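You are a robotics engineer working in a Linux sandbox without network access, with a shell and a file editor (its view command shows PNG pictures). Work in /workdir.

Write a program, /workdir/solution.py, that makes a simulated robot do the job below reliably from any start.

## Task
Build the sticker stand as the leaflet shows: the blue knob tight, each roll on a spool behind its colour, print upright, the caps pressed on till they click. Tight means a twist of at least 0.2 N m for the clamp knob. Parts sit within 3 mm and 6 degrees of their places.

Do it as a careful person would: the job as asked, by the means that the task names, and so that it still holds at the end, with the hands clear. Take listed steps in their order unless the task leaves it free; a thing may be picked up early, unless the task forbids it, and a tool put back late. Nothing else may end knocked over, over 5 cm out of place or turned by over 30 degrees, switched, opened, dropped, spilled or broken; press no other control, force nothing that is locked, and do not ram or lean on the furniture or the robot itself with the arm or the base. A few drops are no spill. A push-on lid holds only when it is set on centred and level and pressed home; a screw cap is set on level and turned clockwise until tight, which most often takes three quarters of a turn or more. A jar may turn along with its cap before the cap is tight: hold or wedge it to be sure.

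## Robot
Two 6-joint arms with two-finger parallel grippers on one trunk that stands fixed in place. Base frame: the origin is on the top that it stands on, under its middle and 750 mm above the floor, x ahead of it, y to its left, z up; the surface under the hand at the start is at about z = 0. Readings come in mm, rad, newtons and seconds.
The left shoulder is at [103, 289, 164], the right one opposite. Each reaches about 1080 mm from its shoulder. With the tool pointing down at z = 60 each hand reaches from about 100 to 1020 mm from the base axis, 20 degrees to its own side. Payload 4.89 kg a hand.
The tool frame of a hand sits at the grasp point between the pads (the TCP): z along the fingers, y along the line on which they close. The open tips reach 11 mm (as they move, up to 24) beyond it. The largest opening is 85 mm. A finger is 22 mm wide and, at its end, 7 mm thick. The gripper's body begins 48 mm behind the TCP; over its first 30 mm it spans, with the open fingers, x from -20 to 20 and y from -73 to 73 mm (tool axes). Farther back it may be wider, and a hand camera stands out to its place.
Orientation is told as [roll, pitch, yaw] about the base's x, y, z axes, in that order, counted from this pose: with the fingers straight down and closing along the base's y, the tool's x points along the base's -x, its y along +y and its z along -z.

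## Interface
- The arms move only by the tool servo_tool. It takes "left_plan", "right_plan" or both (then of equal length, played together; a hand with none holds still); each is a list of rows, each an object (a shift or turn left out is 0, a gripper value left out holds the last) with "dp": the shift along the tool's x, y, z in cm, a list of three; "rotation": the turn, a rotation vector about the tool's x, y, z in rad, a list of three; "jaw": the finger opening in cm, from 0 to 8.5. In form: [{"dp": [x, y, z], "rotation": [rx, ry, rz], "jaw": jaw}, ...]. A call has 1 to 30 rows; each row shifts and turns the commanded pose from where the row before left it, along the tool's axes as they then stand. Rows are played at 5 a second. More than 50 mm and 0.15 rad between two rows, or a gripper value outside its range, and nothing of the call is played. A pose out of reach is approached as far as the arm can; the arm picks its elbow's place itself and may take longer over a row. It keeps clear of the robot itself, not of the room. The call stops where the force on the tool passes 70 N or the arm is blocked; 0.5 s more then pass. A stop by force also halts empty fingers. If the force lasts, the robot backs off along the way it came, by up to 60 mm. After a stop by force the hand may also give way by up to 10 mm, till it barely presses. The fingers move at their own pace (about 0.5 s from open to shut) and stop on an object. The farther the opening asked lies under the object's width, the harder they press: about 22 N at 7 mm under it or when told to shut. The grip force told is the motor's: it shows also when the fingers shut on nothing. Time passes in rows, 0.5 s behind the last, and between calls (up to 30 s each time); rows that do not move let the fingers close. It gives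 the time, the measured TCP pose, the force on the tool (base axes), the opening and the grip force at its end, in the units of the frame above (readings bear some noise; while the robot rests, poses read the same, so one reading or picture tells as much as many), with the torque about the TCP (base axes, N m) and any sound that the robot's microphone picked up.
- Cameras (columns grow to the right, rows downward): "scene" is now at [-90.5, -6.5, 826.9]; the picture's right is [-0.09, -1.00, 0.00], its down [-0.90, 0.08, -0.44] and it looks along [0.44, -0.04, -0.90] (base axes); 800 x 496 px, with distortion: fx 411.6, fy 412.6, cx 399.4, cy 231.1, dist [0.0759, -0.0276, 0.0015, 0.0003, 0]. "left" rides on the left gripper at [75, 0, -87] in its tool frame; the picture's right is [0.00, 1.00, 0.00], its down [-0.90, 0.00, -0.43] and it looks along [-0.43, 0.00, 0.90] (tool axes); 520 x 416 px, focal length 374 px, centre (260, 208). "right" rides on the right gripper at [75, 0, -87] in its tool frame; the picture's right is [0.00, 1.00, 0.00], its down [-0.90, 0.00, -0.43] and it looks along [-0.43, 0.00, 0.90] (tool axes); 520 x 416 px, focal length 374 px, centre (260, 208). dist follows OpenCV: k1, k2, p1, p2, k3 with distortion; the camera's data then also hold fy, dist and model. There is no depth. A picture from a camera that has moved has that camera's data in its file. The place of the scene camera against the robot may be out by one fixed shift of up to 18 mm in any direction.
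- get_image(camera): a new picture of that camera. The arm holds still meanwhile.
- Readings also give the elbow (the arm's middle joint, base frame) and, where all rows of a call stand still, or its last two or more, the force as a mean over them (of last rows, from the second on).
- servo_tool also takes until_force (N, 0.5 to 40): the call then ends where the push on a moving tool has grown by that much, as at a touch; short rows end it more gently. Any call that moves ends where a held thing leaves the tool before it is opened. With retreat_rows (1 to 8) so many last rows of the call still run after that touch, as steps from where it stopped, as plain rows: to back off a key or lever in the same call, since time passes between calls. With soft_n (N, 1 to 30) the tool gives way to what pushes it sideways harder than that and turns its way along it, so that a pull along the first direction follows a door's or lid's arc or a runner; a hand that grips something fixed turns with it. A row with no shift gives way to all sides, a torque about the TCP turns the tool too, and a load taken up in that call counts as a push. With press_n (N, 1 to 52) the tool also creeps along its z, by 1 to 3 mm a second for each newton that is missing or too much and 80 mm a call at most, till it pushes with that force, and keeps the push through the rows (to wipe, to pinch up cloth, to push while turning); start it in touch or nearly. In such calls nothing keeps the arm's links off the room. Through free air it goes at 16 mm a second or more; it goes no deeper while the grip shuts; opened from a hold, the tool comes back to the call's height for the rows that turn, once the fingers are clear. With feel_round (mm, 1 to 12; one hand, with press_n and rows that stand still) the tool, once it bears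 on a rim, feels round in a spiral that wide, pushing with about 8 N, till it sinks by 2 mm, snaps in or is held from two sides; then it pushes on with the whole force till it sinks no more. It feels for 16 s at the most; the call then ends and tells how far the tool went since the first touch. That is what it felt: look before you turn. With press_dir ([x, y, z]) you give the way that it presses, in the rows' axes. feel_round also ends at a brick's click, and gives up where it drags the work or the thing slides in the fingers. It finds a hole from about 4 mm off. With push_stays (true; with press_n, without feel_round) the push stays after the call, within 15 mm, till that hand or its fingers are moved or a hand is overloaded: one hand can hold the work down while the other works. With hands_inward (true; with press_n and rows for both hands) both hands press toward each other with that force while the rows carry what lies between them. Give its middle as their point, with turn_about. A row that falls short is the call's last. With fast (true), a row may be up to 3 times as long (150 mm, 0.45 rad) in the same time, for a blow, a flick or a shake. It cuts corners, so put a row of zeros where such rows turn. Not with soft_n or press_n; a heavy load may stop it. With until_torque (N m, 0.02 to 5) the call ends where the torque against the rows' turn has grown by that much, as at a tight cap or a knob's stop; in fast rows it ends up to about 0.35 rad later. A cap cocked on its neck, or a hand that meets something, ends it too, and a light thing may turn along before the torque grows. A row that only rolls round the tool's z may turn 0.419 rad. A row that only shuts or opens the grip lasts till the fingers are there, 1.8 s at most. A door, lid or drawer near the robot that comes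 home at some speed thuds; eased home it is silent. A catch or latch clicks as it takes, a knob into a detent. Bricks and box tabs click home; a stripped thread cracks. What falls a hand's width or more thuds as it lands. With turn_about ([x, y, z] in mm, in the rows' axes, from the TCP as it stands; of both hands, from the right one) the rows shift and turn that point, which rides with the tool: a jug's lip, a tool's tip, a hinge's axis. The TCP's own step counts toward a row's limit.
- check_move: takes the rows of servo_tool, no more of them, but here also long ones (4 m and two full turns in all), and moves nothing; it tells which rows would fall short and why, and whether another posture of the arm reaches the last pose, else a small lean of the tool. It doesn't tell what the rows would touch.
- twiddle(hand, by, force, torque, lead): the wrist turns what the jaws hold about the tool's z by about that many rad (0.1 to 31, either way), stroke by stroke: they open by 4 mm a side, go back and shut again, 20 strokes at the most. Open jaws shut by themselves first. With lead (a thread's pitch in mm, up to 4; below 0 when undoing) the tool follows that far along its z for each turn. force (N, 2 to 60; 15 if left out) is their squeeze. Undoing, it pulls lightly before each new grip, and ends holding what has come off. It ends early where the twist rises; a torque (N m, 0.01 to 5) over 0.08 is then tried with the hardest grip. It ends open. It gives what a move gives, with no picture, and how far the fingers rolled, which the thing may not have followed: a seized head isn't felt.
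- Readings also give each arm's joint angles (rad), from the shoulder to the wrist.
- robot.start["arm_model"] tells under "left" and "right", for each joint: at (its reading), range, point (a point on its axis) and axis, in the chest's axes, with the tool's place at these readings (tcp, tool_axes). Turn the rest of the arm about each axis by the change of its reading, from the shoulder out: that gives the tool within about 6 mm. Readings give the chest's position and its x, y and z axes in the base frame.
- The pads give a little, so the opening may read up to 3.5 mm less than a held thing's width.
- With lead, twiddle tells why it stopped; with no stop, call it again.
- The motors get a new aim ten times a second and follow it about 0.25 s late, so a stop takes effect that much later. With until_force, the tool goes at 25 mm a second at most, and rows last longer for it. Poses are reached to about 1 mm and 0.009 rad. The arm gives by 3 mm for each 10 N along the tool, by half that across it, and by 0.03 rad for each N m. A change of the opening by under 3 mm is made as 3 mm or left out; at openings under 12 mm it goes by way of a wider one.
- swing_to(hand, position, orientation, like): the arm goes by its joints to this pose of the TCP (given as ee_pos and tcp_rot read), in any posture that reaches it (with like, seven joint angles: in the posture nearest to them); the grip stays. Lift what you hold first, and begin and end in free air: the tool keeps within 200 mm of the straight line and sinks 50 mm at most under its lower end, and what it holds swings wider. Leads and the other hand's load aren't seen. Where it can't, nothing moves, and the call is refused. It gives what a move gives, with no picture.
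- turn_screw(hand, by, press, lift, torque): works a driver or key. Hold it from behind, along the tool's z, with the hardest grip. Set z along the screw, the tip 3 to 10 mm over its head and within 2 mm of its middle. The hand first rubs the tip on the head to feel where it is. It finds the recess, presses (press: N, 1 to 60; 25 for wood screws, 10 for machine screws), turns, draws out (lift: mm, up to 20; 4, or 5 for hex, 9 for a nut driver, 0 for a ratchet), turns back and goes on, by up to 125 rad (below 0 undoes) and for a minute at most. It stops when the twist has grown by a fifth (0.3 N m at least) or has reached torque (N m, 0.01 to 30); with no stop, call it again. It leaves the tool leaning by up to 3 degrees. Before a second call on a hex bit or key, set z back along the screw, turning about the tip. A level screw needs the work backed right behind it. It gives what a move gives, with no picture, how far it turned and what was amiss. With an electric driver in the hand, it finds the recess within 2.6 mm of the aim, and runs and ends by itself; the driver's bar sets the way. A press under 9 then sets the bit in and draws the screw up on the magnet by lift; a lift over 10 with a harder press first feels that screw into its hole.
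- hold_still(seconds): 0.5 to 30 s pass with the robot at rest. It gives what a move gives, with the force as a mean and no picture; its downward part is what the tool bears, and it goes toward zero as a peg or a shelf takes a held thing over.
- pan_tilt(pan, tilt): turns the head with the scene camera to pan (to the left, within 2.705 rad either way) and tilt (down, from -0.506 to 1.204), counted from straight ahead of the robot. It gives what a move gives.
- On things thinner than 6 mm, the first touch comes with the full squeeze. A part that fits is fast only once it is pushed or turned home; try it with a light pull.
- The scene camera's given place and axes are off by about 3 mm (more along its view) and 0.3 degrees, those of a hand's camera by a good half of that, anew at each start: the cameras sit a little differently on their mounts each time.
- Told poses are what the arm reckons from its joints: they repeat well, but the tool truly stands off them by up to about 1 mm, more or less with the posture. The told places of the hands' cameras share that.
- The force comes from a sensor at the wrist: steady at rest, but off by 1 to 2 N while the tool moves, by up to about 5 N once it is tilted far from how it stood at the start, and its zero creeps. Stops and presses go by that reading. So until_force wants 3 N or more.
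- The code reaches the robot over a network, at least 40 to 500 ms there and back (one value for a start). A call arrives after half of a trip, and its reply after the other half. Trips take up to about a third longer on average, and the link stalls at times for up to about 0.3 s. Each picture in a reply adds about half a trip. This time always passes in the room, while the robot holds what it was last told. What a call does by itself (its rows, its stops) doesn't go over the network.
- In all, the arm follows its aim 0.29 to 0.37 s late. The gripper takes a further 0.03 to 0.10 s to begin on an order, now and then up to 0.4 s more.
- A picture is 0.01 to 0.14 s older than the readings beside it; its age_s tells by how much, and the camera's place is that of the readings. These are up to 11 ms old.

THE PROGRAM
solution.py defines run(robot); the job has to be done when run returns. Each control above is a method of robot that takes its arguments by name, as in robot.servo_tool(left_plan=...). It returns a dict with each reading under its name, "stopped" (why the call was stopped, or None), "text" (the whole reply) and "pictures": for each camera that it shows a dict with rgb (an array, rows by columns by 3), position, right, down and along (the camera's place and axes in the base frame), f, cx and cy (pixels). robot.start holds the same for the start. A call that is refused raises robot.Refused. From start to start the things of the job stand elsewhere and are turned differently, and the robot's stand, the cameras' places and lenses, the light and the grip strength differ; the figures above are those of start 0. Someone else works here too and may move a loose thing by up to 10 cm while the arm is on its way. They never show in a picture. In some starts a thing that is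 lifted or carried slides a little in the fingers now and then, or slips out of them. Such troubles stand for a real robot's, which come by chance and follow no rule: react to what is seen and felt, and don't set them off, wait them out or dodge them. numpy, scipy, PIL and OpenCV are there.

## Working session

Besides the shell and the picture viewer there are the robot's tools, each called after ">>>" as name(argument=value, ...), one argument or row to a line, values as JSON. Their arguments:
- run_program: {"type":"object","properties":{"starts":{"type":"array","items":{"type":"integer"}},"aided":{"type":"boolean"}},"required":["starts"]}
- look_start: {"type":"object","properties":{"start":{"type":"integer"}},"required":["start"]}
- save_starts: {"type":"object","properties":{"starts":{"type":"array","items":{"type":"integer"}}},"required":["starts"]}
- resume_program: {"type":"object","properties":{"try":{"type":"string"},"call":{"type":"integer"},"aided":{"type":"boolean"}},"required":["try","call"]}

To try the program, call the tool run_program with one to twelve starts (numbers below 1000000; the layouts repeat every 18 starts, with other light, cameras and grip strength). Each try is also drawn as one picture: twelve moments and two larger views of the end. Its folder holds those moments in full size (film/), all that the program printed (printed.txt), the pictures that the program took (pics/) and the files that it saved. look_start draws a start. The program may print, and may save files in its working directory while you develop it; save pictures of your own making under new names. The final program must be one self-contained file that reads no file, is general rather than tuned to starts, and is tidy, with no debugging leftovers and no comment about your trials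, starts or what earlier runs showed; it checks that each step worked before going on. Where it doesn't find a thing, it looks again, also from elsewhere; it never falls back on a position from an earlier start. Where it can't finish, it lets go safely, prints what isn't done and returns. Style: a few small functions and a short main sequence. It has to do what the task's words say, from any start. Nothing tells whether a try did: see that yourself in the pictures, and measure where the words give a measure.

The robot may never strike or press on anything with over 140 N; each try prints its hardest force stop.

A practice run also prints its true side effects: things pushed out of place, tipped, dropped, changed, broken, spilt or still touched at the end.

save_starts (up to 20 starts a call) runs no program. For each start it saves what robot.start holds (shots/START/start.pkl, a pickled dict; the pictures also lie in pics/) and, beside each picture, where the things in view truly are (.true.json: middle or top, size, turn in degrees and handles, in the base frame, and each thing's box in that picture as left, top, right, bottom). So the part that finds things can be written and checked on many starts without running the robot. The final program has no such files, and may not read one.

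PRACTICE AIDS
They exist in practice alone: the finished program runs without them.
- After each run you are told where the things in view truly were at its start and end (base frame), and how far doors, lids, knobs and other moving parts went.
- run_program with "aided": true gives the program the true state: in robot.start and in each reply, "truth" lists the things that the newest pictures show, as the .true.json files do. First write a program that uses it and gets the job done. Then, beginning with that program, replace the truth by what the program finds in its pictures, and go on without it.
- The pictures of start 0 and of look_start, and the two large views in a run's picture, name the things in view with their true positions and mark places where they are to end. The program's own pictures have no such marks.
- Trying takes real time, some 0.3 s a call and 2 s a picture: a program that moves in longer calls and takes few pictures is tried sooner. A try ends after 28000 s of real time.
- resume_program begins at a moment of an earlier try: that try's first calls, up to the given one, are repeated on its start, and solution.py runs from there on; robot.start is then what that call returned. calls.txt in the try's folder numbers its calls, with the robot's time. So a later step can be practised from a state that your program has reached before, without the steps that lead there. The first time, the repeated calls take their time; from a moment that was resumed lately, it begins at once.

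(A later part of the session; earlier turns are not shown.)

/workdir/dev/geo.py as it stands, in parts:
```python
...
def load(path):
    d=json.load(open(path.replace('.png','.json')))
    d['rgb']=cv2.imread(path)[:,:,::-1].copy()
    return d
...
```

```bash
cd /workdir; echo "--- start5 hard stop"; grep -n -m1 -B5 -A2 "183" runs/010_start5/printed.txt | cut -c1-420; echo "--- start1 beginning"; head -24 runs/010_start1/printed.txt | cut -c1-330
```

```text
--- start5 hard stop
11-[21.4] r go [290.6 -50.1 150. ]  -> [276.1 -67.8 297.5] [0.017, 0.004, -2.518] f [ 0.5 -0.4  1.4] m [0.08, 0.07, 0.0] w 85.2 0.0 right hand out of reach, approached as far as the arm can: row 1 (row 1: joint 6 at its end (1 is at the shoulder); short by 3.0 mm and 0.122 rad) []
12-[22.5] r jaw 46 -> [276.1 -67.8 297.5] [0.017, 0.004, -2.518] f [ 0.6 -0.6  1.2] m [0.09, 0.08, -0.01] w 46.0 0.0  []
13-EVENT unreachable guide bar [133.  26.  32.]
14-[23.7] r jaw 54 -> [276.1 -67.8 297.5] [0.017, 0.004, -2.518] f [ 0.7 -0.7  1.1] m [0.12, 0.09, -0.01] w 54.0 0.1  []
15-[25.3] r go [285.6 -56.3 201.6]  -> [276.1 -67.8 297.5] [0.017, 0.004, -2.518] f [ 0.8 -0.8  1.2] m [0.13, 0.11, -0.01] w 54.0 0.1  []
16:[29.6] r go [215. 304. 140.]  -> [564.  166.7 202.9] [-0.012, 0.0, 1.731] f [-0.4 -0.6  1.7] m [0.06, -0.05, -0.02] w 55.2 0.6 stops so far: 1, the hardest at 183 N | stopped in row 15 (right hand): the force on the tool passed its limit at 183 N (the readings are from after the stop); the commanded pose is now the measured one []
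17-[32.3] r go [215. 304. 100.]  -> [212.4 305.1 103.7] [-0.01, 0.004, 1.732] f [ 0.4 -0.4  0.4] m [0.06, 0.07, 0.0] w 54.0 0.0 stops so far: 1, the hardest at 183 N []
18-[35.9] r go [215. 304.  35.] {'until_force': 6} -> [213.7 304.1  37.2] [-0.009, 0.004, 1.732] f [ 0.5 -0.6  0.6] m [0.09, 0.09, 0.0] w 54.0 0.1 stops so far: 1, the hardest at 183 N []
--- start1 beginning
[2.5] l go [370 170 350]  -> [369.6 169.6 350. ] [0.002, -0.002, 0.002] f [-0.2  0.1  0.2] m [0.0, -0.04, -0.02] w 85.3 0.1  []
[5.1] l go [270 115 670]  -> [269.6 115.5 670. ] [-0.002, 0.0, 0.002] f [0.1 0.4 0.2] m [-0.05, 0.01, -0.03] w 85.3 0.1  []
[7.0] r go [ 370 -170  350]  -> [ 369.7 -170.   349.3] [0.005, -0.002, 0.002] f [1.2 0.9 0.4] m [-0.14, 0.18, 0.01] w 85.3 0.1  []
[9.2] r go [200 -40 300]  -> [199.6 -39.8 300.3] [0.0, 0.0, 0.002] f [0.2 0.8 0.8] m [-0.13, 0.01, 0.0] w 85.3 0.1  []
[12.4] r go [280 100 300]  -> [280.4 100.3 299.5] [-0.002, 0.009, 1.573] f [-0.1  1.2  0.5] m [-0.2, -0.02, 0.0] w 85.3 0.1  []
[16.6] r go [ 280 -150  300]  -> [278.4 -72.3 299.9] [0.005, -0.003, -2.539] f [-0.4  1.6  0.8] m [-0.25, -0.05, -0.01] w 85.3 0.0 right hand out of reach, approached as far as the arm can: row 17 (row 17: joint 6 at its end (1 is at the shoulder); short by 13.0 mm and 0.14 rad) []
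[17.6] r go [280 -40 250]  -> [278.1 -71.1 299.8] [0.005, -0.003, -2.541] f [-0.2  0.8  1.2] m [-0.12, -0.02, 0.01] w 85.3 0.1 right hand out of reach, approached as far as the arm can: row 1 (row 1: joint 6 at its end (1 is at the shoulder); short by 6.0 mm and 0.14 rad) []
[18.5] r go [288. -40. 130.]  -> [277.  -70.3 298.6] [0.01, 0.004, -2.533] f [0.  0.7 0.5] m [-0.13, 0.0, -0.01] w 85.3 0.1 right hand out of reach, approached as far as the arm can: row 1 (row 1: joint 6 at its end (1 is at the shoulder); short by 19.0 mm and 0.122 rad) []
[19.6] r go [298. -40. 130.]  -> [276.8 -69.1 299.1] [0.017, 0.0, -2.532] f [-0.2  0.5  0.6] m [-0.09, -0.03, 0.0] w 85.3 0.1 right hand out of reach, approached as far as the arm can: row 1 (row 1: joint 6 at its end (1 is at the shoulder); short by 4.0 mm and 0.14 rad) []
[20.6] r go [298. -40. 130.]  -> [275.8 -69.2 298.8] [0.018, 0.0, -2.524] f [-0.3  0.9  0. ] m [-0.16, -0.05, 0.01] w 85.3 0.0 right hand out of reach, approached as far as the arm can: row 1 (row 1: joint 6 at its end (1 is at the shoulder); short by 3.0 mm and 0.122 rad) []
[21.6] r go [290.2 -50.2 150. ]  -> [275.9 -68.4 297.6] [0.018, 0.0, -2.524] f [0.2 1.2 0.4] m [-0.18, 0.02, 0.01] w 85.3 0.0 right hand out of reach, approached as far as the arm can: row 1 (row 1: joint 6 at its end (1 is at the shoulder); short by 3.0 mm and 0.122 rad) []
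[22.9] r jaw 46 -> [275.9 -68.5 297.6] [0.018, 0.0, -2.524] f [0.1 1.3 0.4] m [-0.2, 0.01, 0.01] w 46.1 0.0  []
EVENT unreachable guide bar [188. -40.  34.]
[24.1] r jaw 54 -> [275.9 -68.5 297.6] [0.018, 0.0, -2.524] f [0.3 1.3 0.3] m [-0.2, 0.04, 0.0] w 53.9 0.0  []
[25.4] r go [285.2 -56.6 201.7]  -> [275.9 -68.5 297.6] [0.018, 0.0, -2.524] f [0.3 1.4 0.4] m [-0.22, 0.05, 0.0] w 53.9 0.1  []
[29.2] r go [200. 295. 140.]  -> [546.5 177.6 205.5] [-0.012, 0.004, 1.737] f [-1.9  2.6  2.9] m [-0.18, -0.06, 0.13] w 54.8 0.1  []
[30.7] r go [200. 295. 100.]  -> [480.5 286.  141.3] [-0.01, 0.007, 1.737] f [-0.1  0.9  0.3] m [-0.14, -0.02, 0.0] w 53.9 0.0  []
[36.8] r go [200. 295.  35.] {'until_force': 6} -> [393.2 330.9  60.3] [-0.01, 0.005, 1.736] f [-0.4  0.7 -0.1] m [-0.12, -0.05, -0.02] w 53.9 0.1  []
[38.0] r jaw 0 -> [393.2 330.9  60.3] [-0.01, 0.005, 1.736] f [-0.6  0.9  0.1] m [-0.14, -0.08, -0.01] w 0.0 27.8  []
EVENT missed knob [200. 295.  17.] {'name': 'clamp knob', 'centre': [200.0, 295.0, 17.0], 'size': [32.0, 32.0, 18.0], 'yaw': -90.0, 'tilt': 0, 'foot_top_z': [8.0, 26.0]}
[39.5] r jaw 54 -> [393.2 330.9  60.3] [-0.01, 0.005, 1.736] f [-0.3  1.   0.1] m [-0.16, -0.04, -0.01] w 54.5 0.1  []
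[41.8] r go [200. 295. 280.]  -> [199.9 294.7 280.3] [-0.012, 0.005, 1.736] f [-0.4  1.1 -0.5] m [-0.17, -0.04, 0.0] w 54.5 0.0  []
[42.8] r jaw 54 -> [200.  294.7 280.2] [-0.01, 0.005, 1.736] f [-0.2  1.2 -0.2] m [-0.18, -0.01, 0.01] w 54.5 0.0  []
[43.8] r go [200.  294.9 280.1]  -> [200.1 294.7 280.2] [-0.01, 0.005, 1.736] f [-0.1  1.3 -0.1] m [-0.2, 0.0, 0.01] w 54.5 0.2  []
```

```bash
cd /workdir; echo "--- start1 before missed red"; grep -n -m1 -B12 "missed red" runs/010_start1/printed.txt | cut -c1-330; python3 - <<'E'
import pickle
for s in (1,5,14):
    last=None
    for i,e in enumerate(pickle.load(open(f'runs/010_start{s}/log.pkl','rb'))):
        for t in e['truth']:
            if t['name']=='leaflet' and (t['centre'],t['yaw'])!=last:
                last=(t['centre'],t['yaw']); print(s,i,e['tag'],e['side'],last)
E
```

```text
--- start1 before missed red
87-[324.3] l go [ 280 -150  300]  -> [280.   39.3 299.6] [0.002, 0.005, 2.325] f [0.2 0.2 0.4] m [-0.02, 0.03, 0.0] w 85.3 0.1 left hand out of reach, approached as far as the arm can: row 6 (row 6: joint 6 at its end (1 is at the shoulder); short by 5.0 mm and 0.07 rad) []
88-[325.3] l go [280 -40 250]  -> [281.1  40.6 299.7] [0.011, 0.0, 2.334] f [0.  0.1 0. ] m [-0.02, 0.01, -0.03] w 85.3 0.0 left hand out of reach, approached as far as the arm can: row 1 (row 1: joint 6 at its end (1 is at the shoulder); short by 3.0 mm and 0.122 rad) []
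89-[327.2] l go [288. -40. 130.]  -> [309.   46.1 162.2] [0.0, 0.003, 1.512] f [ 0.  -0.1  0.2] m [0.03, 0.0, 0.02] w 85.3 0.0  []
90-[329.2] l go [298. -40. 130.]  -> [335.8  32.  150.2] [0.005, -0.003, 2.284] f [0.1 0.2 0.1] m [-0.02, 0.02, -0.01] w 85.3 0.0  []
91-[334.4] l go [298. -40. 130.]  -> [339.8   3.6 143.9] [0.002, 0.002, -0.665] f [ 0.2  0.  -0.4] m [0.04, 0.04, 0.0] w 85.3 0.0  []
92-[336.9] l go [312.6 -24.7 150. ]  -> [339.6   3.7 159. ] [0.003, 0.002, 0.419] f [-0.1 -0.4  0.1] m [0.06, -0.03, -0.04] w 85.3 0.0  []
93-[337.8] l jaw 82 -> [339.6   3.7 158.9] [0.003, 0.002, 0.417] f [ 0.  -0.7 -0.2] m [0.11, -0.02, -0.04] w 82.4 0.2  []
94-[338.8] l go [322.1 -14.8 153.2]  -> [339.6   3.7 158.9] [0.003, 0.002, 0.417] f [-0.1 -0.4 -0.1] m [0.05, -0.01, -0.04] w 82.4 0.0  []
95-[342.1] l go [ 365. -370.  140.]  -> [ 439.2 -345.8  143.9] [-0.004, 0.007, -1.396] f [-0.1  0.  -0.3] m [0.02, -0.02, -0.02] w 82.4 0.1  []
96-[343.2] l go [ 365. -370.  107.]  -> [ 415.  -357.8  109.4] [-0.003, 0.004, -1.393] f [ 0.4 -0.9  0.1] m [0.12, 0.05, 0.0] w 82.4 0.0  []
97-[346.4] l go [ 365. -370.   42.] {'until_force': 6} -> [ 402.1 -361.5   59.4] [-0.007, 0.005, -1.393] f [ 0.6 -0.4  0.7] m [0.09, 0.06, -0.02] w 82.4 0.6 stopped in row 7 (left hand): the force on the tool changed by as much as was asked; the commanded pose now lies on the row's line, as far along as the tool got []
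98-[347.9] l jaw 0 -> [ 404.4 -363.2   71.3] [0.003, -0.005, -1.395] f [ 2.6  1.1 21.5] m [0.1, 0.1, -0.03] w 5.5 37.0  []
99:EVENT missed red [ 365. -370.   28.] {'name': 'red sticker roll', 'centre': [386.0, -366.0, 41.0], 'size': [56.0, 55.0, 40.0], 'yaw': -88.0, 'tilt': 38, 'foot_top_z': [5.0, 76.0]}
1 0 survey right ([545.0, -40.0, 133.0], -90.0)
1 6 above knob right ([548.0, -33.0, 133.0], -94.0)
5 0 survey right ([549.0, -21.0, 133.0], -91.0)
5 8 held knob right ([546.0, -75.0, 133.0], -94.0)
14 0 survey right ([545.0, 10.0, 133.0], -90.0)
14 6 above knob right ([536.0, -5.0, 133.0], -91.0)
```

```bash
cd /workdir; ls; ls dev runs; cat dev/lib1.py; cat dev/aided1.py
```

```text
dev
pics
runs
shots
show_truth.py
solution.py
start0
dev:
aided1.py
cal0.py
fix0.npy
geo.py
lib0.py
lib1.py
meas.py
meas2.py
mont.py

runs:
002_start0
003_start0
004_start0
005_start0
006_start0
007_start0
008_start0
009_start0
010_start1
010_start12
010_start14
010_start2
010_start4
010_start5
import numpy as np, cv2, pickle
from scipy.spatial.transform import Rotation as Rot
DOWN = np.diag([-1., 1., -1.])
def ori(yaw=0., pitch=0., roll=0.):
    return Rot.from_euler('xyz', [roll, pitch, yaw]).as_matrix() @ DOWN
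class Arm:
    def __init__(s, robot, side):
        s.robot, s.side = robot, side
        s.cp=None
        s.take(robot.start,1)
    def take(s, r, a=0.0):
        s.r = r
        s.p = np.array(r[s.side+'_ee_pos'], float)
        ro, pi, ya = r[s.side+'_tcp_rot']
        s.R = ori(ya, pi, ro)
        s.f = np.array(r[s.side+'_ft_force'], float)
        s.w = r[s.side+'_width']
        if a==1 or r['stopped']: s.cp,s.cR=s.p.copy(),s.R.copy()
        else:
            s.cp=s.cp+a*(s.p-s.cp); s.cR=s.cR@Rot.from_rotvec(a*Rot.from_matrix(s.cR.T@s.R).as_rotvec()).as_matrix()
        return r
    def rows(s, p, R, step=40., rstep=0.14, jaw=None):
        p = np.array(p, float)
        rv = Rot.from_matrix(s.cR.T @ R).as_rotvec()
        n = int(max(1, np.ceil(np.linalg.norm(p - s.cp)/step), np.ceil(np.linalg.norm(rv)/rstep)))
        out = []
        Rc = s.cR
        for i in range(n):
            row = {'dp': (Rc.T @ (p - s.cp)/n/10).tolist(), 'rotation': (rv/n).tolist()}
            if jaw is not None: row['jaw'] = jaw/10
            out.append(row)
            Rc = Rc @ Rot.from_rotvec(rv/n).as_matrix()
        s.cp,s.cR=p,R
        return out
    def show(s,what):
        r=s.r
        extra=' | '.join(l for l in r['text'].split('\n') if not l.startswith(('clock','left_','right_','chest','head pan','right joints','left joints')))[:500]
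        snd=[l for l in r['text'].split('\n') if 'sound' in l or 'click' in l or 'thud' in l]
        print(f"[{r['clock']}]",s.side[0], what, '->', s.p, r[s.side+'_tcp_rot'], 'f', s.f,'m',r[s.side+'_moment'], 'w', s.w, r[s.side+'_finger_force'], extra,snd)
    def go(s, p, R=None, step=40., jaw=None, **kw):
        R = s.cR if R is None else R
        rows = s.rows(p, R, step, jaw=jaw)
        while rows:
            r = s.robot.servo_tool(**{s.side+'_plan': rows[:30]}, **kw)
            rows = rows[30:]
            s.take(r,0 if rows else (1 if kw else 0.35))
            if r['stopped']: break
        s.show('go %s %s'%(np.round(p,1),kw or ''))
        return r
    def jaw(s, w):
        r = s.take(s.robot.servo_tool(**{s.side+'_plan': [{'jaw': w/10}]}))
        s.show('jaw %s'%w)
        return r
    def look(s):
        r=s.robot.get_image(camera=s.side)
        s.truth=r.get('truth')
        return r['pictures'][s.side]
    def tell(s,name):
        t=s.truth
        t=t['things'] if isinstance(t,dict) else t
        print('   TRUE',[(a['centre'],a['yaw'],a['tilt'],a['foot_top_z']) for a in t if name in a['name']])
H=np.pi/2
LOG=[]
def rec(A,tag):
    pic=A.look()
    LOG.append(dict(tag=tag,side=A.side,pic=pic,truth=A.truth,p=A.p.copy(),R=A.R.copy(),w=A.w))
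    return A.truth
KNOWN={}
def things(truth,name): return [t for t in truth if name in t['name']]
def ok(A,p,R):
    rv=Rot.from_matrix(A.cR.T@R).as_rotvec()
    rows=[{'dp':(A.cR.T@(np.array([p[0],p[1],140.])-A.cp)/10).tolist(),'rotation':rv.tolist()},{'dp':[0,0,(140-p[2])/10]}]
    return 'every row' in A.robot.check_move(**{A.side+'_plan':rows})['text']
def park(A):
    s=1 if A.side=='left' else -1
    if A.cp[2]<140: A.go([*A.cp[:2],150])
    A.go([370,s*170,350],ori()); A.go([270,s*115,670],ori())
def unpark(A):
    s=1 if A.side=='left' else -1
    A.go([370,s*170,350],ori())
SPEC={'bar':(22,26,46),'knob':(32,27,54),'spool':(24,42,50),'sticker roll':(56,34,82),'cap':(22,27,44)}
def nearest(truth,name,xy):
    c=things(truth,name)
    return min(c,key=lambda t:np.hypot(t['centre'][0]-xy[0],t['centre'][1]-xy[1])) if c else None
def whole(A): return robot_.get_image(camera='scene')['truth']+A.truth
def pick(A,name,kind,t):
    width,gz,op=SPEC[kind]
    for attempt in range(4):
        c=np.array(t['centre'],float); z0=t['foot_top_z'][0]
        if kind=='bar': z0=c[2]-26
        p=np.array([c[0],c[1],z0+gz])
        s=1 if A.side=='right' else -1
        if kind=='bar':
            y=np.radians(t['yaw'])%np.pi; yaws=[y]
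        else: yaws=[s*y for y in (1.57,2.2,0.8,0,2.8,-0.8)]
        if kind=='sticker roll':
            o=[np.array(q['centre'][:2])-c[:2] for q in KNOWN['all'] if 'sticker roll' in q['name'] and q['name']!=t['name']]
            yaws.sort(key=lambda y:-min(np.linalg.norm(d-k*50*np.array([-np.sin(y),np.cos(y)])) for d in o for k in(-1,1)))
        A.jaw(op)
        yaw=next((y for y in yaws if ok(A,p,ori(y))),None)
        if yaw is None: print('EVENT unreachable',name,c); return None
        A.go([*A.cp[:2],max(A.cp[2],140)]); A.go([*p[:2],140],ori(yaw)); A.go(p+[0,0,65])
        tr=rec(A,'above '+kind); n=nearest(tr,name,c)
        if n is None or np.linalg.norm(np.array(n['centre'])-c)>3:
            print('EVENT moved',name,c,n); A.go([*p[:2],280]); t=nearest(rec(A,'refind '+kind),name,c)
            if t is None: return None
            continue
        A.go(p,step=10,until_force=6); A.jaw(0)
        n=nearest(rec(A,'gripped '+kind),name,c)
        if abs(A.w-width)>3:
            print('EVENT missed',name,c,n); A.jaw(op); A.go([*p[:2],280]); t=nearest(rec(A,'refind '+kind),name,c)
            if t is None: return None
            continue
        return yaw,A.cR.T@(np.array(n['centre'])-A.p)
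def fit(A,name,kind,t,xy,top,seat,yaw_to=0.):
    width,gz,op=SPEC[kind]
    for attempt in range(3):
        g=pick(A,name,kind,t)
        if g is None: return False
        zc=(75 if kind=='bar' else 104)+gz-(26 if kind=='bar' else 0)
        r=A.go([*A.cp[:2],zc],step=25)
        if not r['stopped']: r=A.go([*xy,zc],ori(yaw_to),step=30)
        if not r['stopped']: r=A.go([*xy,top+6+gz],step=15)
        tr=rec(A,'held '+kind); n=nearest(tr,name,A.p)
        if r['stopped'] or abs(A.w-width)>3:
            print('EVENT dropped',name,'at',A.p,n)
            A.jaw(op); A.go([*A.cp[:2],280]); t=nearest(rec(A,'refind '+kind),name,A.p); print('EVENT lies',t)
            if t is None or t['tilt']>10: return False
            continue
        off=A.cR.T@(np.array(n['centre'])-A.p)
        if np.linalg.norm(off-g[1])>1.8 or n['tilt']>1: print('EVENT slid',name,np.round(off-g[1],1),n['tilt'])
        d=np.array(xy)-np.array(n['centre'][:2])
        if np.linalg.norm(d)<1.5: d*=0
        A.go(A.cp+[*d,0]); dz=n['foot_top_z'][0]-seat
        A.go(A.cp-[0,0,dz+3],step=4,until_force=6)
        if kind=='cap':
            A.take(A.robot.servo_tool(**{A.side+'_plan':[{}]*10},press_n=45),1); A.show('press')
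            if 'snap' not in A.r['text']: print('EVENT no snap')
        n=nearest(rec(A,'seated '+kind),name,A.p); print('SEAT',name,n['centre'],n['foot_top_z'],n['tilt'])
        if kind=='knob':
            for i in range(5):
                r=A.take(A.robot.twiddle(hand=A.side,by=30,force=20,torque=0.35,lead=1.0),1); A.show('twiddle')
                if 'torque asked' in r['text']: break
        A.jaw(op); A.go([*A.cp[:2],150]); rec(A,'after '+kind)
        return True
    return False
def survey(A):
    out=[]
    for p,y in (([200,-40,300],0),([280,100,300],H),([280,-150,300],-H)):
        A.go(p,ori(y),jaw=85); out+=rec(A,'survey')
    u={(t['name'],tuple(t['centre'])):t for t in out}
    KNOWN['all']=list(u.values()); A.go([280,-40,250],ori()); return KNOWN['all']
def calib(A,b):
    for y,d in ((0,-10),(1.3,0),(-1.3,0)):
        A.go([b[0]-22+d,b[1],130],ori(y)); rec(A,'calib')
    A.go([*A.cp[:2],150],ori())
def run(robot):
    L, R = Arm(robot,'left'), Arm(robot,'right')
    try:
        park(L); unpark(R)
        T=survey(R); b=things(T,'base')[0]['centre']; calib(R,b)
        base=lambda A: things(A.truth,'base')[0]['centre']
        fit(R,'guide bar','bar',things(T,'guide bar')[0],[b[0]-54.6,b[1]-.3],42,20,H)
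        fit(R,'knob','knob',things(T,'knob')[0],[b[0]-54.6,b[1]-.3],42,38)
        for t,v in zip(sorted(things(T,'spool'),key=lambda t:t['centre'][1]),(-100,0,100)):
            fit(R,'spool','spool',t,[b[0]+35,b[1]+v],83,23)
        park(R); unpark(L)
        T=survey(L); calib(L,b)
        for c,v in (('red',100),('yellow',0),('green',-100)):
            fit(L,c,'sticker roll',things(T,c)[0],[b[0]+35,b[1]+v],83,27)
        for t,v in zip(sorted([t for t in things(T,'cap')],key=lambda t:-t['centre'][1]),(100,0,-100)):
            fit(L,'cap','cap',t,[b[0]+35,b[1]+v],83,71)
        survey(L)
    finally:
        pickle.dump(LOG,open('log.pkl','wb'))
```

```bash
cd /workdir; cat dev/geo.py; cat dev/cal0.py; cat dev/mont.py
```

```text
import numpy as np, cv2, json, glob
from scipy.spatial.transform import Rotation as Rot
from scipy.optimize import least_squares
from scipy.ndimage import map_coordinates, gaussian_filter
def load(path):
    d=json.load(open(path.replace('.png','.json')))
    d['rgb']=cv2.imread(path)[:,:,::-1].copy()
    return d
class Cam:
    def __init__(s,d,fix=np.zeros(6)):
        s.d=d; s.rgb=d['rgb']
        A=np.array([d['right'],d['down'],d['along']],float).T
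        u,_,vt=np.linalg.svd(A); A=u@vt
        s.p=np.array(d['position'],float)+A@fix[:3]
        s.R=A@Rot.from_rotvec(fix[3:6]).as_matrix()
        s.f=d['f']; s.c=np.array([d['cx'],d['cy']])
    def proj(s,P):
        q=(np.asarray(P,float)-s.p)@s.R
        return q[...,:2]/q[...,2:]*s.f+s.c-0.5
    def ray(s,uv):
        uv=(np.asarray(uv,float)+0.5-s.c)/s.f
        return np.concatenate([uv,np.ones(uv.shape[:-1]+(1,))],-1)@s.R.T
    def on(s,uv,z):
        r=s.ray(uv); return s.p+r*((z-s.p[2])/r[...,2:])
def edges(cam,P,T,reach=4):
    uv=cam.proj(P); t=cam.proj(P+0.01*T)-uv; t/=np.linalg.norm(t,axis=1,keepdims=True)
    n=np.stack([t[:,1],-t[:,0]],1)
    k=np.arange(-reach-1,reach+1.01,0.25)
    S=uv[:,None]+n[:,None]*k[None,:,None]
    img=gaussian_filter(cam.rgb.astype(float),(0.7,0.7,0))
    v=np.stack([map_coordinates(img[...,c],[S[...,1],S[...,0]],order=3,mode='nearest') for c in range(3)],-1)
    g=np.linalg.norm(v[:,4:]-v[:,:-4],axis=-1); kk=k[2:-2]
    i=g.argmax(1); st=g.max(1)
    w=np.clip(g-0.6*st[:,None],0,None)*(abs(kk[None]-kk[i][:,None])<1.6)
    off=(w*kk).sum(1)/np.maximum(w.sum(1),1e-9)
    h,wd=img.shape[:2]
    ok=(uv[:,0]>6)&(uv[:,0]<wd-7)&(uv[:,1]>6)&(uv[:,1]<h-7)&(abs(off)<reach)
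    return uv+n*off[:,None],n,st,ok
def rect(cx,cy,z,a,b,n=12):
    P=[];T=[]
    for s in (-1,1):
        for t in np.linspace(-.85,.85,n): P.append([cx+s*a/2,cy+t*b/2,z]);T.append([0,1,0])
        for t in np.linspace(-.7,.7,n//2): P.append([cx+t*a/2,cy+s*b/2,z]);T.append([1,0,0])
    return np.array(P),np.array(T,float)
def circ(cx,cy,z,r,n=36):
    a=np.arange(n)*2*np.pi/n
    return np.stack([cx+r*np.cos(a),cy+r*np.sin(a),z+0*a],1),np.stack([-np.sin(a),np.cos(a),0*a],1)
def crop(cam,Pc,half,curves,sc=6,gamma=0.7,flip=True):
    c=cam.proj(np.array(Pc,float)); x0,y0=int(c[0]-half),int(c[1]-half)
    M=np.array([[sc,0,-(x0-0.5)*sc-0.5],[0,sc,-(y0-0.5)*sc-0.5]],float)
    im=cv2.warpAffine(cam.rgb[:,:,::-1],M,(2*half*sc,2*half*sc),flags=cv2.INTER_CUBIC)
    im=(255*(im/255.)**gamma).astype(np.uint8)
    for P in curves:
        for q in cam.proj(P):
            q=M[:,:2]@q+M[:,2]
            if abs(q).max()<1e4: cv2.circle(im,(int(round(q[0])),int(round(q[1]))),1,(255,0,255),-1)
    return im[::-1,::-1] if flip else im
import sys; sys.path.insert(0,'dev')
from geo import *
ds=[load(f'runs/003_start0/pics/{n:03d}_right.png') for n in (42,44,47,50,52,55,59,61,64,66,69,71)]+[load(f'runs/002_start0/pics/{n:03d}_right.png') for n in (22,27)]
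c=Cam(ds[0])
hsv=cv2.cvtColor(c.rgb,cv2.COLOR_RGB2HSV); m=((hsv[...,1]>110)&(hsv[...,2]>50)).astype(np.uint8)
n,l,st,ce=cv2.connectedComponentsWithStats(m)
for i in range(1,n):
    if st[i,4]>800:
        yx=np.argwhere(l==i); P=c.on(yx[:,::-1],18); print(P.min(0),P.max(0))
def model(x):
    Ps=[rect(x[6],x[7]+k*x[8],x[9],x[10],x[11]) for k in (-1,0,1)]
    return np.vstack([p[0] for p in Ps]),np.vstack([p[1] for p in Ps])
x=np.array([0,0,0,0,0,0,299,-40,92,18,20,66.])
for reach in (8,6,4,3,3):
    P,T=model(x); obs=[edges(Cam(d,x[:6]),P,T,reach) for d in ds]
    def res(x):
        P,T=model(x)
        return np.concatenate([(((Cam(d,x[:6]).proj(P)-o[0])*o[1]).sum(1))[o[3]&(o[2]>12)] for d,o in zip(ds,obs)])
    r=least_squares(res,x,loss='cauchy',f_scale=0.5,x_scale=[1,1,1,.003,.003,.003]+[1]*6); x=r.x
    print(np.round(x,4),np.median(abs(r.fun)))
np.save('dev/fix0.npy',x[:6])
for d,o in zip(ds,obs):
    e=((Cam(d,x[:6]).proj(model(x)[0])-o[0])*o[1]).sum(1)[o[3]&(o[2]>12)]; print(len(e),np.round(np.median(abs(e)),2),end=' | ')
import cv2,sys,numpy as np
# usage: mont.py out cols scale rot files...
out,cols,sc,rot=sys.argv[1],int(sys.argv[2]),float(sys.argv[3]),int(sys.argv[4])
ims=[]
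for f in sys.argv[5:]:
    i=cv2.imread(f)
    if rot: i=i[::-1,::-1].copy()
    i=cv2.resize(i,None,fx=sc,fy=sc,interpolation=cv2.INTER_CUBIC if sc>1 else cv2.INTER_AREA)
    cv2.putText(i,f.split('/')[-1][:22],(3,14),0,0.5,(0,255,255),1)
    ims.append(i)
h=max(i.shape[0] for i in ims);w=max(i.shape[1] for i in ims)
ims=[np.pad(i,((0,h-i.shape[0]),(0,w-i.shape[1]),(0,0))) for i in ims]
while len(ims)%cols: ims.append(ims[0]*0)
cv2.imwrite(out,np.vstack([np.hstack(ims[k:k+cols]) for k in range(0,len(ims),cols)]))
```

View /workdir/start0/pics/000_scene.png

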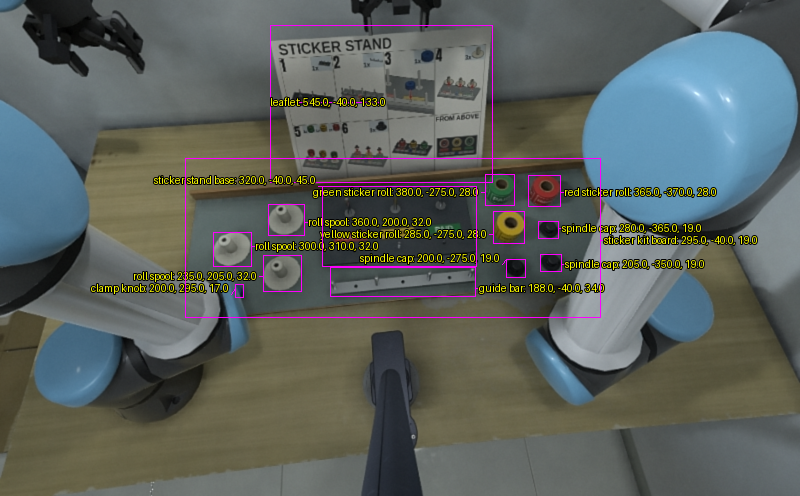

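```bash
cd /workdir; ls shots/0 shots/0/pics; cat show_truth.py; python3 - <<'E'
import json,glob
for s in range(18):
    th={}
    for f in glob.glob(f'shots/{s}/pics/*.true.json'):
        d=json.load(open(f))
        d=d['things'] if isinstance(d,dict) else d
        for t in d: th[(t['name'],tuple(t['centre']))]=t
    print(s,' '.join(f"{k[0].replace('sticker ','').replace('spindle ','').replace('roll spool','sp').replace('clamp ','').replace(' roll','')[:6]}({k[1][0]:.0f},{k[1][1]:.0f},{k[1][2]:.0f};{t['yaw']:.0f})" for k,t in sorted(th.items())))
E
```

```text
shots/0:
pics
start.pkl

shots/0/pics:
000_left.json
000_left.png
000_left.true.json
000_right.json
000_right.png
000_right.true.json
000_scene.json
000_scene.png
000_scene.true.json
import json,pickle,sys
ref={}
for th in json.load(open(f'shots/0/pics/000_scene.true.json'))['things']: ref.setdefault(th['name'],[]).append(th['centre'])
for s in range(18):
    t=json.load(open(f'shots/{s}/pics/000_scene.true.json'))
    d=pickle.load(open(f'shots/{s}/start.pkl','rb'))
    print('---',s, d['left_ee_pos'],d['left_tcp_rot'],d['right_ee_pos'], d['right_tcp_rot'],d['head pan, tilt'],len(t['things']))
    for th in sorted(t['things'],key=lambda a:a['name']):
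        if th['centre'] not in ref[th['name']] or th['yaw']!=-90 or th['tilt']:
            print('  ',th['name'],th['centre'],th['yaw'],th['tilt'])
0 knob(200,295,17;-90) green(380,-275,28;-90) guide (188,-40,34;-90) leafle(545,-40,133;-90) red(365,-370,28;-90) sp(235,205,32;-90) sp(300,310,32;-90) sp(360,200,32;-90) cap(200,-275,19;-90) cap(205,-350,19;-90) cap(280,-365,19;-90) kit bo(295,-40,19;-90) stand (320,-40,45;-90) yellow(285,-275,28;-90)
1 knob(200,295,17;-90) green(380,-275,28;-90) guide (188,-40,34;-90) leafle(545,-40,133;-90) red(365,-370,28;-90) sp(235,205,32;-90) sp(300,310,32;-90) sp(360,200,32;-90) cap(200,-275,19;-90) cap(205,-350,19;-90) cap(280,-365,19;-90) kit bo(295,-40,19;-90) stand (320,-40,45;-90) yellow(285,-275,28;-90)
2 knob(200,295,17;-90) green(397,-275,28;134) guide (188,-40,34;-90) leafle(545,-40,133;-90) red(365,-370,28;-90) sp(235,205,32;-90) sp(300,310,32;-90) sp(360,200,32;-90) cap(200,-275,19;-90) cap(205,-350,19;-90) cap(280,-365,19;-90) kit bo(295,-40,19;-90) stand (320,-40,45;-90) yellow(303,-259,28;-2)
3 green(394,-277,28;110) guide (188,-40,34;-90) leafle(545,-40,133;-90) red(365,-370,28;-90) sp(235,205,32;-90) sp(300,310,32;-90) sp(360,200,32;-90) cap(200,-275,19;-90) cap(205,-350,19;-90) cap(295,-347,19;-108) kit bo(295,-40,19;-90) stand (320,-40,45;-90) yellow(298,-270,28;154)
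4 knob(200,245,17;-90) green(380,-325,28;-90) guide (110,-62,26;-92) leafle(545,-90,133;-90) red(351,-408,28;2) sp(235,155,32;-90) sp(300,260,32;-90) sp(360,150,32;-90) cap(200,-325,19;-90) yellow(285,-325,28;-90)
5 knob(215,304,17;-96) green(380,-275,28;-90) guide (133,26,32;105) leafle(549,-21,133;-91) red(365,-370,28;-90) sp(235,205,32;-90) sp(300,310,32;-90) sp(360,200,32;-90) cap(200,-275,19;-90) cap(205,-350,19;-90) cap(280,-365,19;-90) kit bo(295,-40,19;-90) stand (320,-40,45;-90) yellow(285,-275,28;-90)
6 knob(209,285,17;-56) green(398,-264,28;21) guide (188,-40,34;-90) leafle(545,-40,133;-90) red(365,-370,28;-90) sp(235,205,32;-90) sp(300,310,32;-90) sp(360,200,32;-90) cap(200,-275,19;-90) cap(205,-350,19;-90) cap(280,-365,19;-90) kit bo(295,-40,19;-90) stand (320,-40,45;-90) yellow(285,-275,28;-90)
7 knob(200,295,17;-90) green(380,-275,28;-90) guide (188,-40,34;-90) red(380,-380,28;-31) sp(235,205,32;-90) sp(300,310,32;-90) sp(360,200,32;-90) cap(200,-275,19;-90) cap(276,-384,19;8) yellow(285,-275,28;-90)
8 knob(200,295,17;-90) green(380,-275,28;-90) guide (188,-40,34;-90) leafle(545,-40,133;-90) red(365,-370,28;-90) sp(235,205,32;-90) sp(300,310,32;-90) sp(360,200,32;-90) cap(200,-275,19;-90) cap(205,-350,19;-90) cap(280,-365,19;-90) kit bo(295,-40,19;-90) stand (320,-40,45;-90) yellow(285,-275,28;-90)
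9 knob(200,295,17;-90) green(380,-275,28;-90) guide (188,-40,34;-90) leafle(545,-40,133;-90) red(365,-370,28;-90) sp(235,205,32;-90) sp(300,310,32;-90) sp(360,200,32;-90) cap(200,-275,19;-90) cap(205,-350,19;-90) cap(280,-365,19;-90) kit bo(295,-40,19;-90) stand (320,-40,45;-90) yellow(285,-275,28;-90)
10 knob(207,275,17;17) green(380,-275,28;-90) guide (188,-40,34;-90) leafle(545,-40,133;-90) red(365,-370,28;-90) sp(235,205,32;-90) sp(300,310,32;-90) sp(360,200,32;-90) cap(200,-275,19;-90) cap(205,-350,19;-90) cap(280,-365,19;-90) kit bo(295,-40,19;-90) stand (320,-40,45;-90) yellow(274,-276,28;73)
11 knob(200,295,17;-90) green(380,-275,28;-90) guide (188,-40,34;-90) leafle(549,-53,133;-89) red(365,-370,28;-90) sp(235,205,32;-90) sp(300,310,32;-90) sp(360,200,32;-90) cap(200,-275,19;-90) cap(205,-350,19;-90) cap(280,-365,19;-90) kit bo(295,-40,19;-90) stand (320,-40,45;-90) yellow(302,-267,28;-64)
12 knob(200,245,17;-90) green(380,-325,28;-90) guide (188,-90,34;-90) leafle(545,-90,133;-90) red(365,-420,28;-90) sp(235,155,32;-90) sp(300,260,32;-90) sp(360,150,32;-90) cap(200,-325,19;-90) cap(205,-400,19;-90) cap(280,-415,19;-90) kit bo(295,-90,19;-90) stand (320,-90,45;-90) yellow(285,-325,28;-90)
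13 knob(200,245,17;-90) green(380,-325,28;-90) guide (188,-90,34;-90) leafle(547,10,133;-90) red(365,-420,28;-90) sp(235,155,32;-90) sp(300,260,32;-90) sp(374,152,32;-99) cap(200,-325,19;-90) yellow(285,-325,28;-90)
14 green(380,-225,28;-90) guide (188,10,34;-90) leafle(545,10,133;-90) red(365,-320,28;-90) sp(235,255,32;-90) sp(300,360,32;-90) sp(360,250,32;-90) cap(200,-225,19;-90) cap(205,-300,19;-90) cap(280,-315,19;-90) kit bo(295,10,19;-90) stand (320,10,45;-90) yellow(285,-225,28;-90)
15 knob(194,237,17;-4) green(380,-325,28;-90) guide (188,-90,34;-90) leafle(545,-90,133;-90) red(370,-436,28;-2) sp(235,155,32;-90) sp(300,260,32;-90) sp(360,150,32;-90) cap(200,-325,19;-90) cap(205,-400,19;-90) cap(289,-414,19;52) kit bo(295,-90,19;-90) stand (320,-90,45;-90) yellow(285,-325,28;-90)
16 knob(200,295,17;-90) green(380,-275,28;-90) guide (105,-6,26;-94) leafle(545,-40,133;-90) red(377,-366,28;35) sp(235,205,32;-90) sp(300,310,32;-90) sp(360,200,32;-90) cap(200,-275,19;-90) cap(205,-350,19;-90) cap(280,-365,19;-90) kit bo(295,-40,19;-90) stand (320,-40,45;-90) yellow(285,-275,28;-90)
17 green(374,-268,28;-169) guide (115,-21,26;-94) red(365,-370,28;-90) sp(235,205,32;-90) sp(300,310,32;-90) sp(360,200,32;-90) cap(200,-275,19;-90) cap(267,-378,19;32) yellow(276,-287,28;103)
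```

```bash
cd /workdir; python3 dev/mont.py /tmp/m.png 3 0.66 0 $(for s in 1 2 3 4 5 6 7 8 9 10 11 12; do echo shots/$s/pics/000_scene.png; done); ls shots/1/pics
```

```text
000_left.json
000_left.png
000_left.true.json
000_right.json
000_right.png
000_right.true.json
000_scene.json
000_scene.png
000_scene.true.json
```

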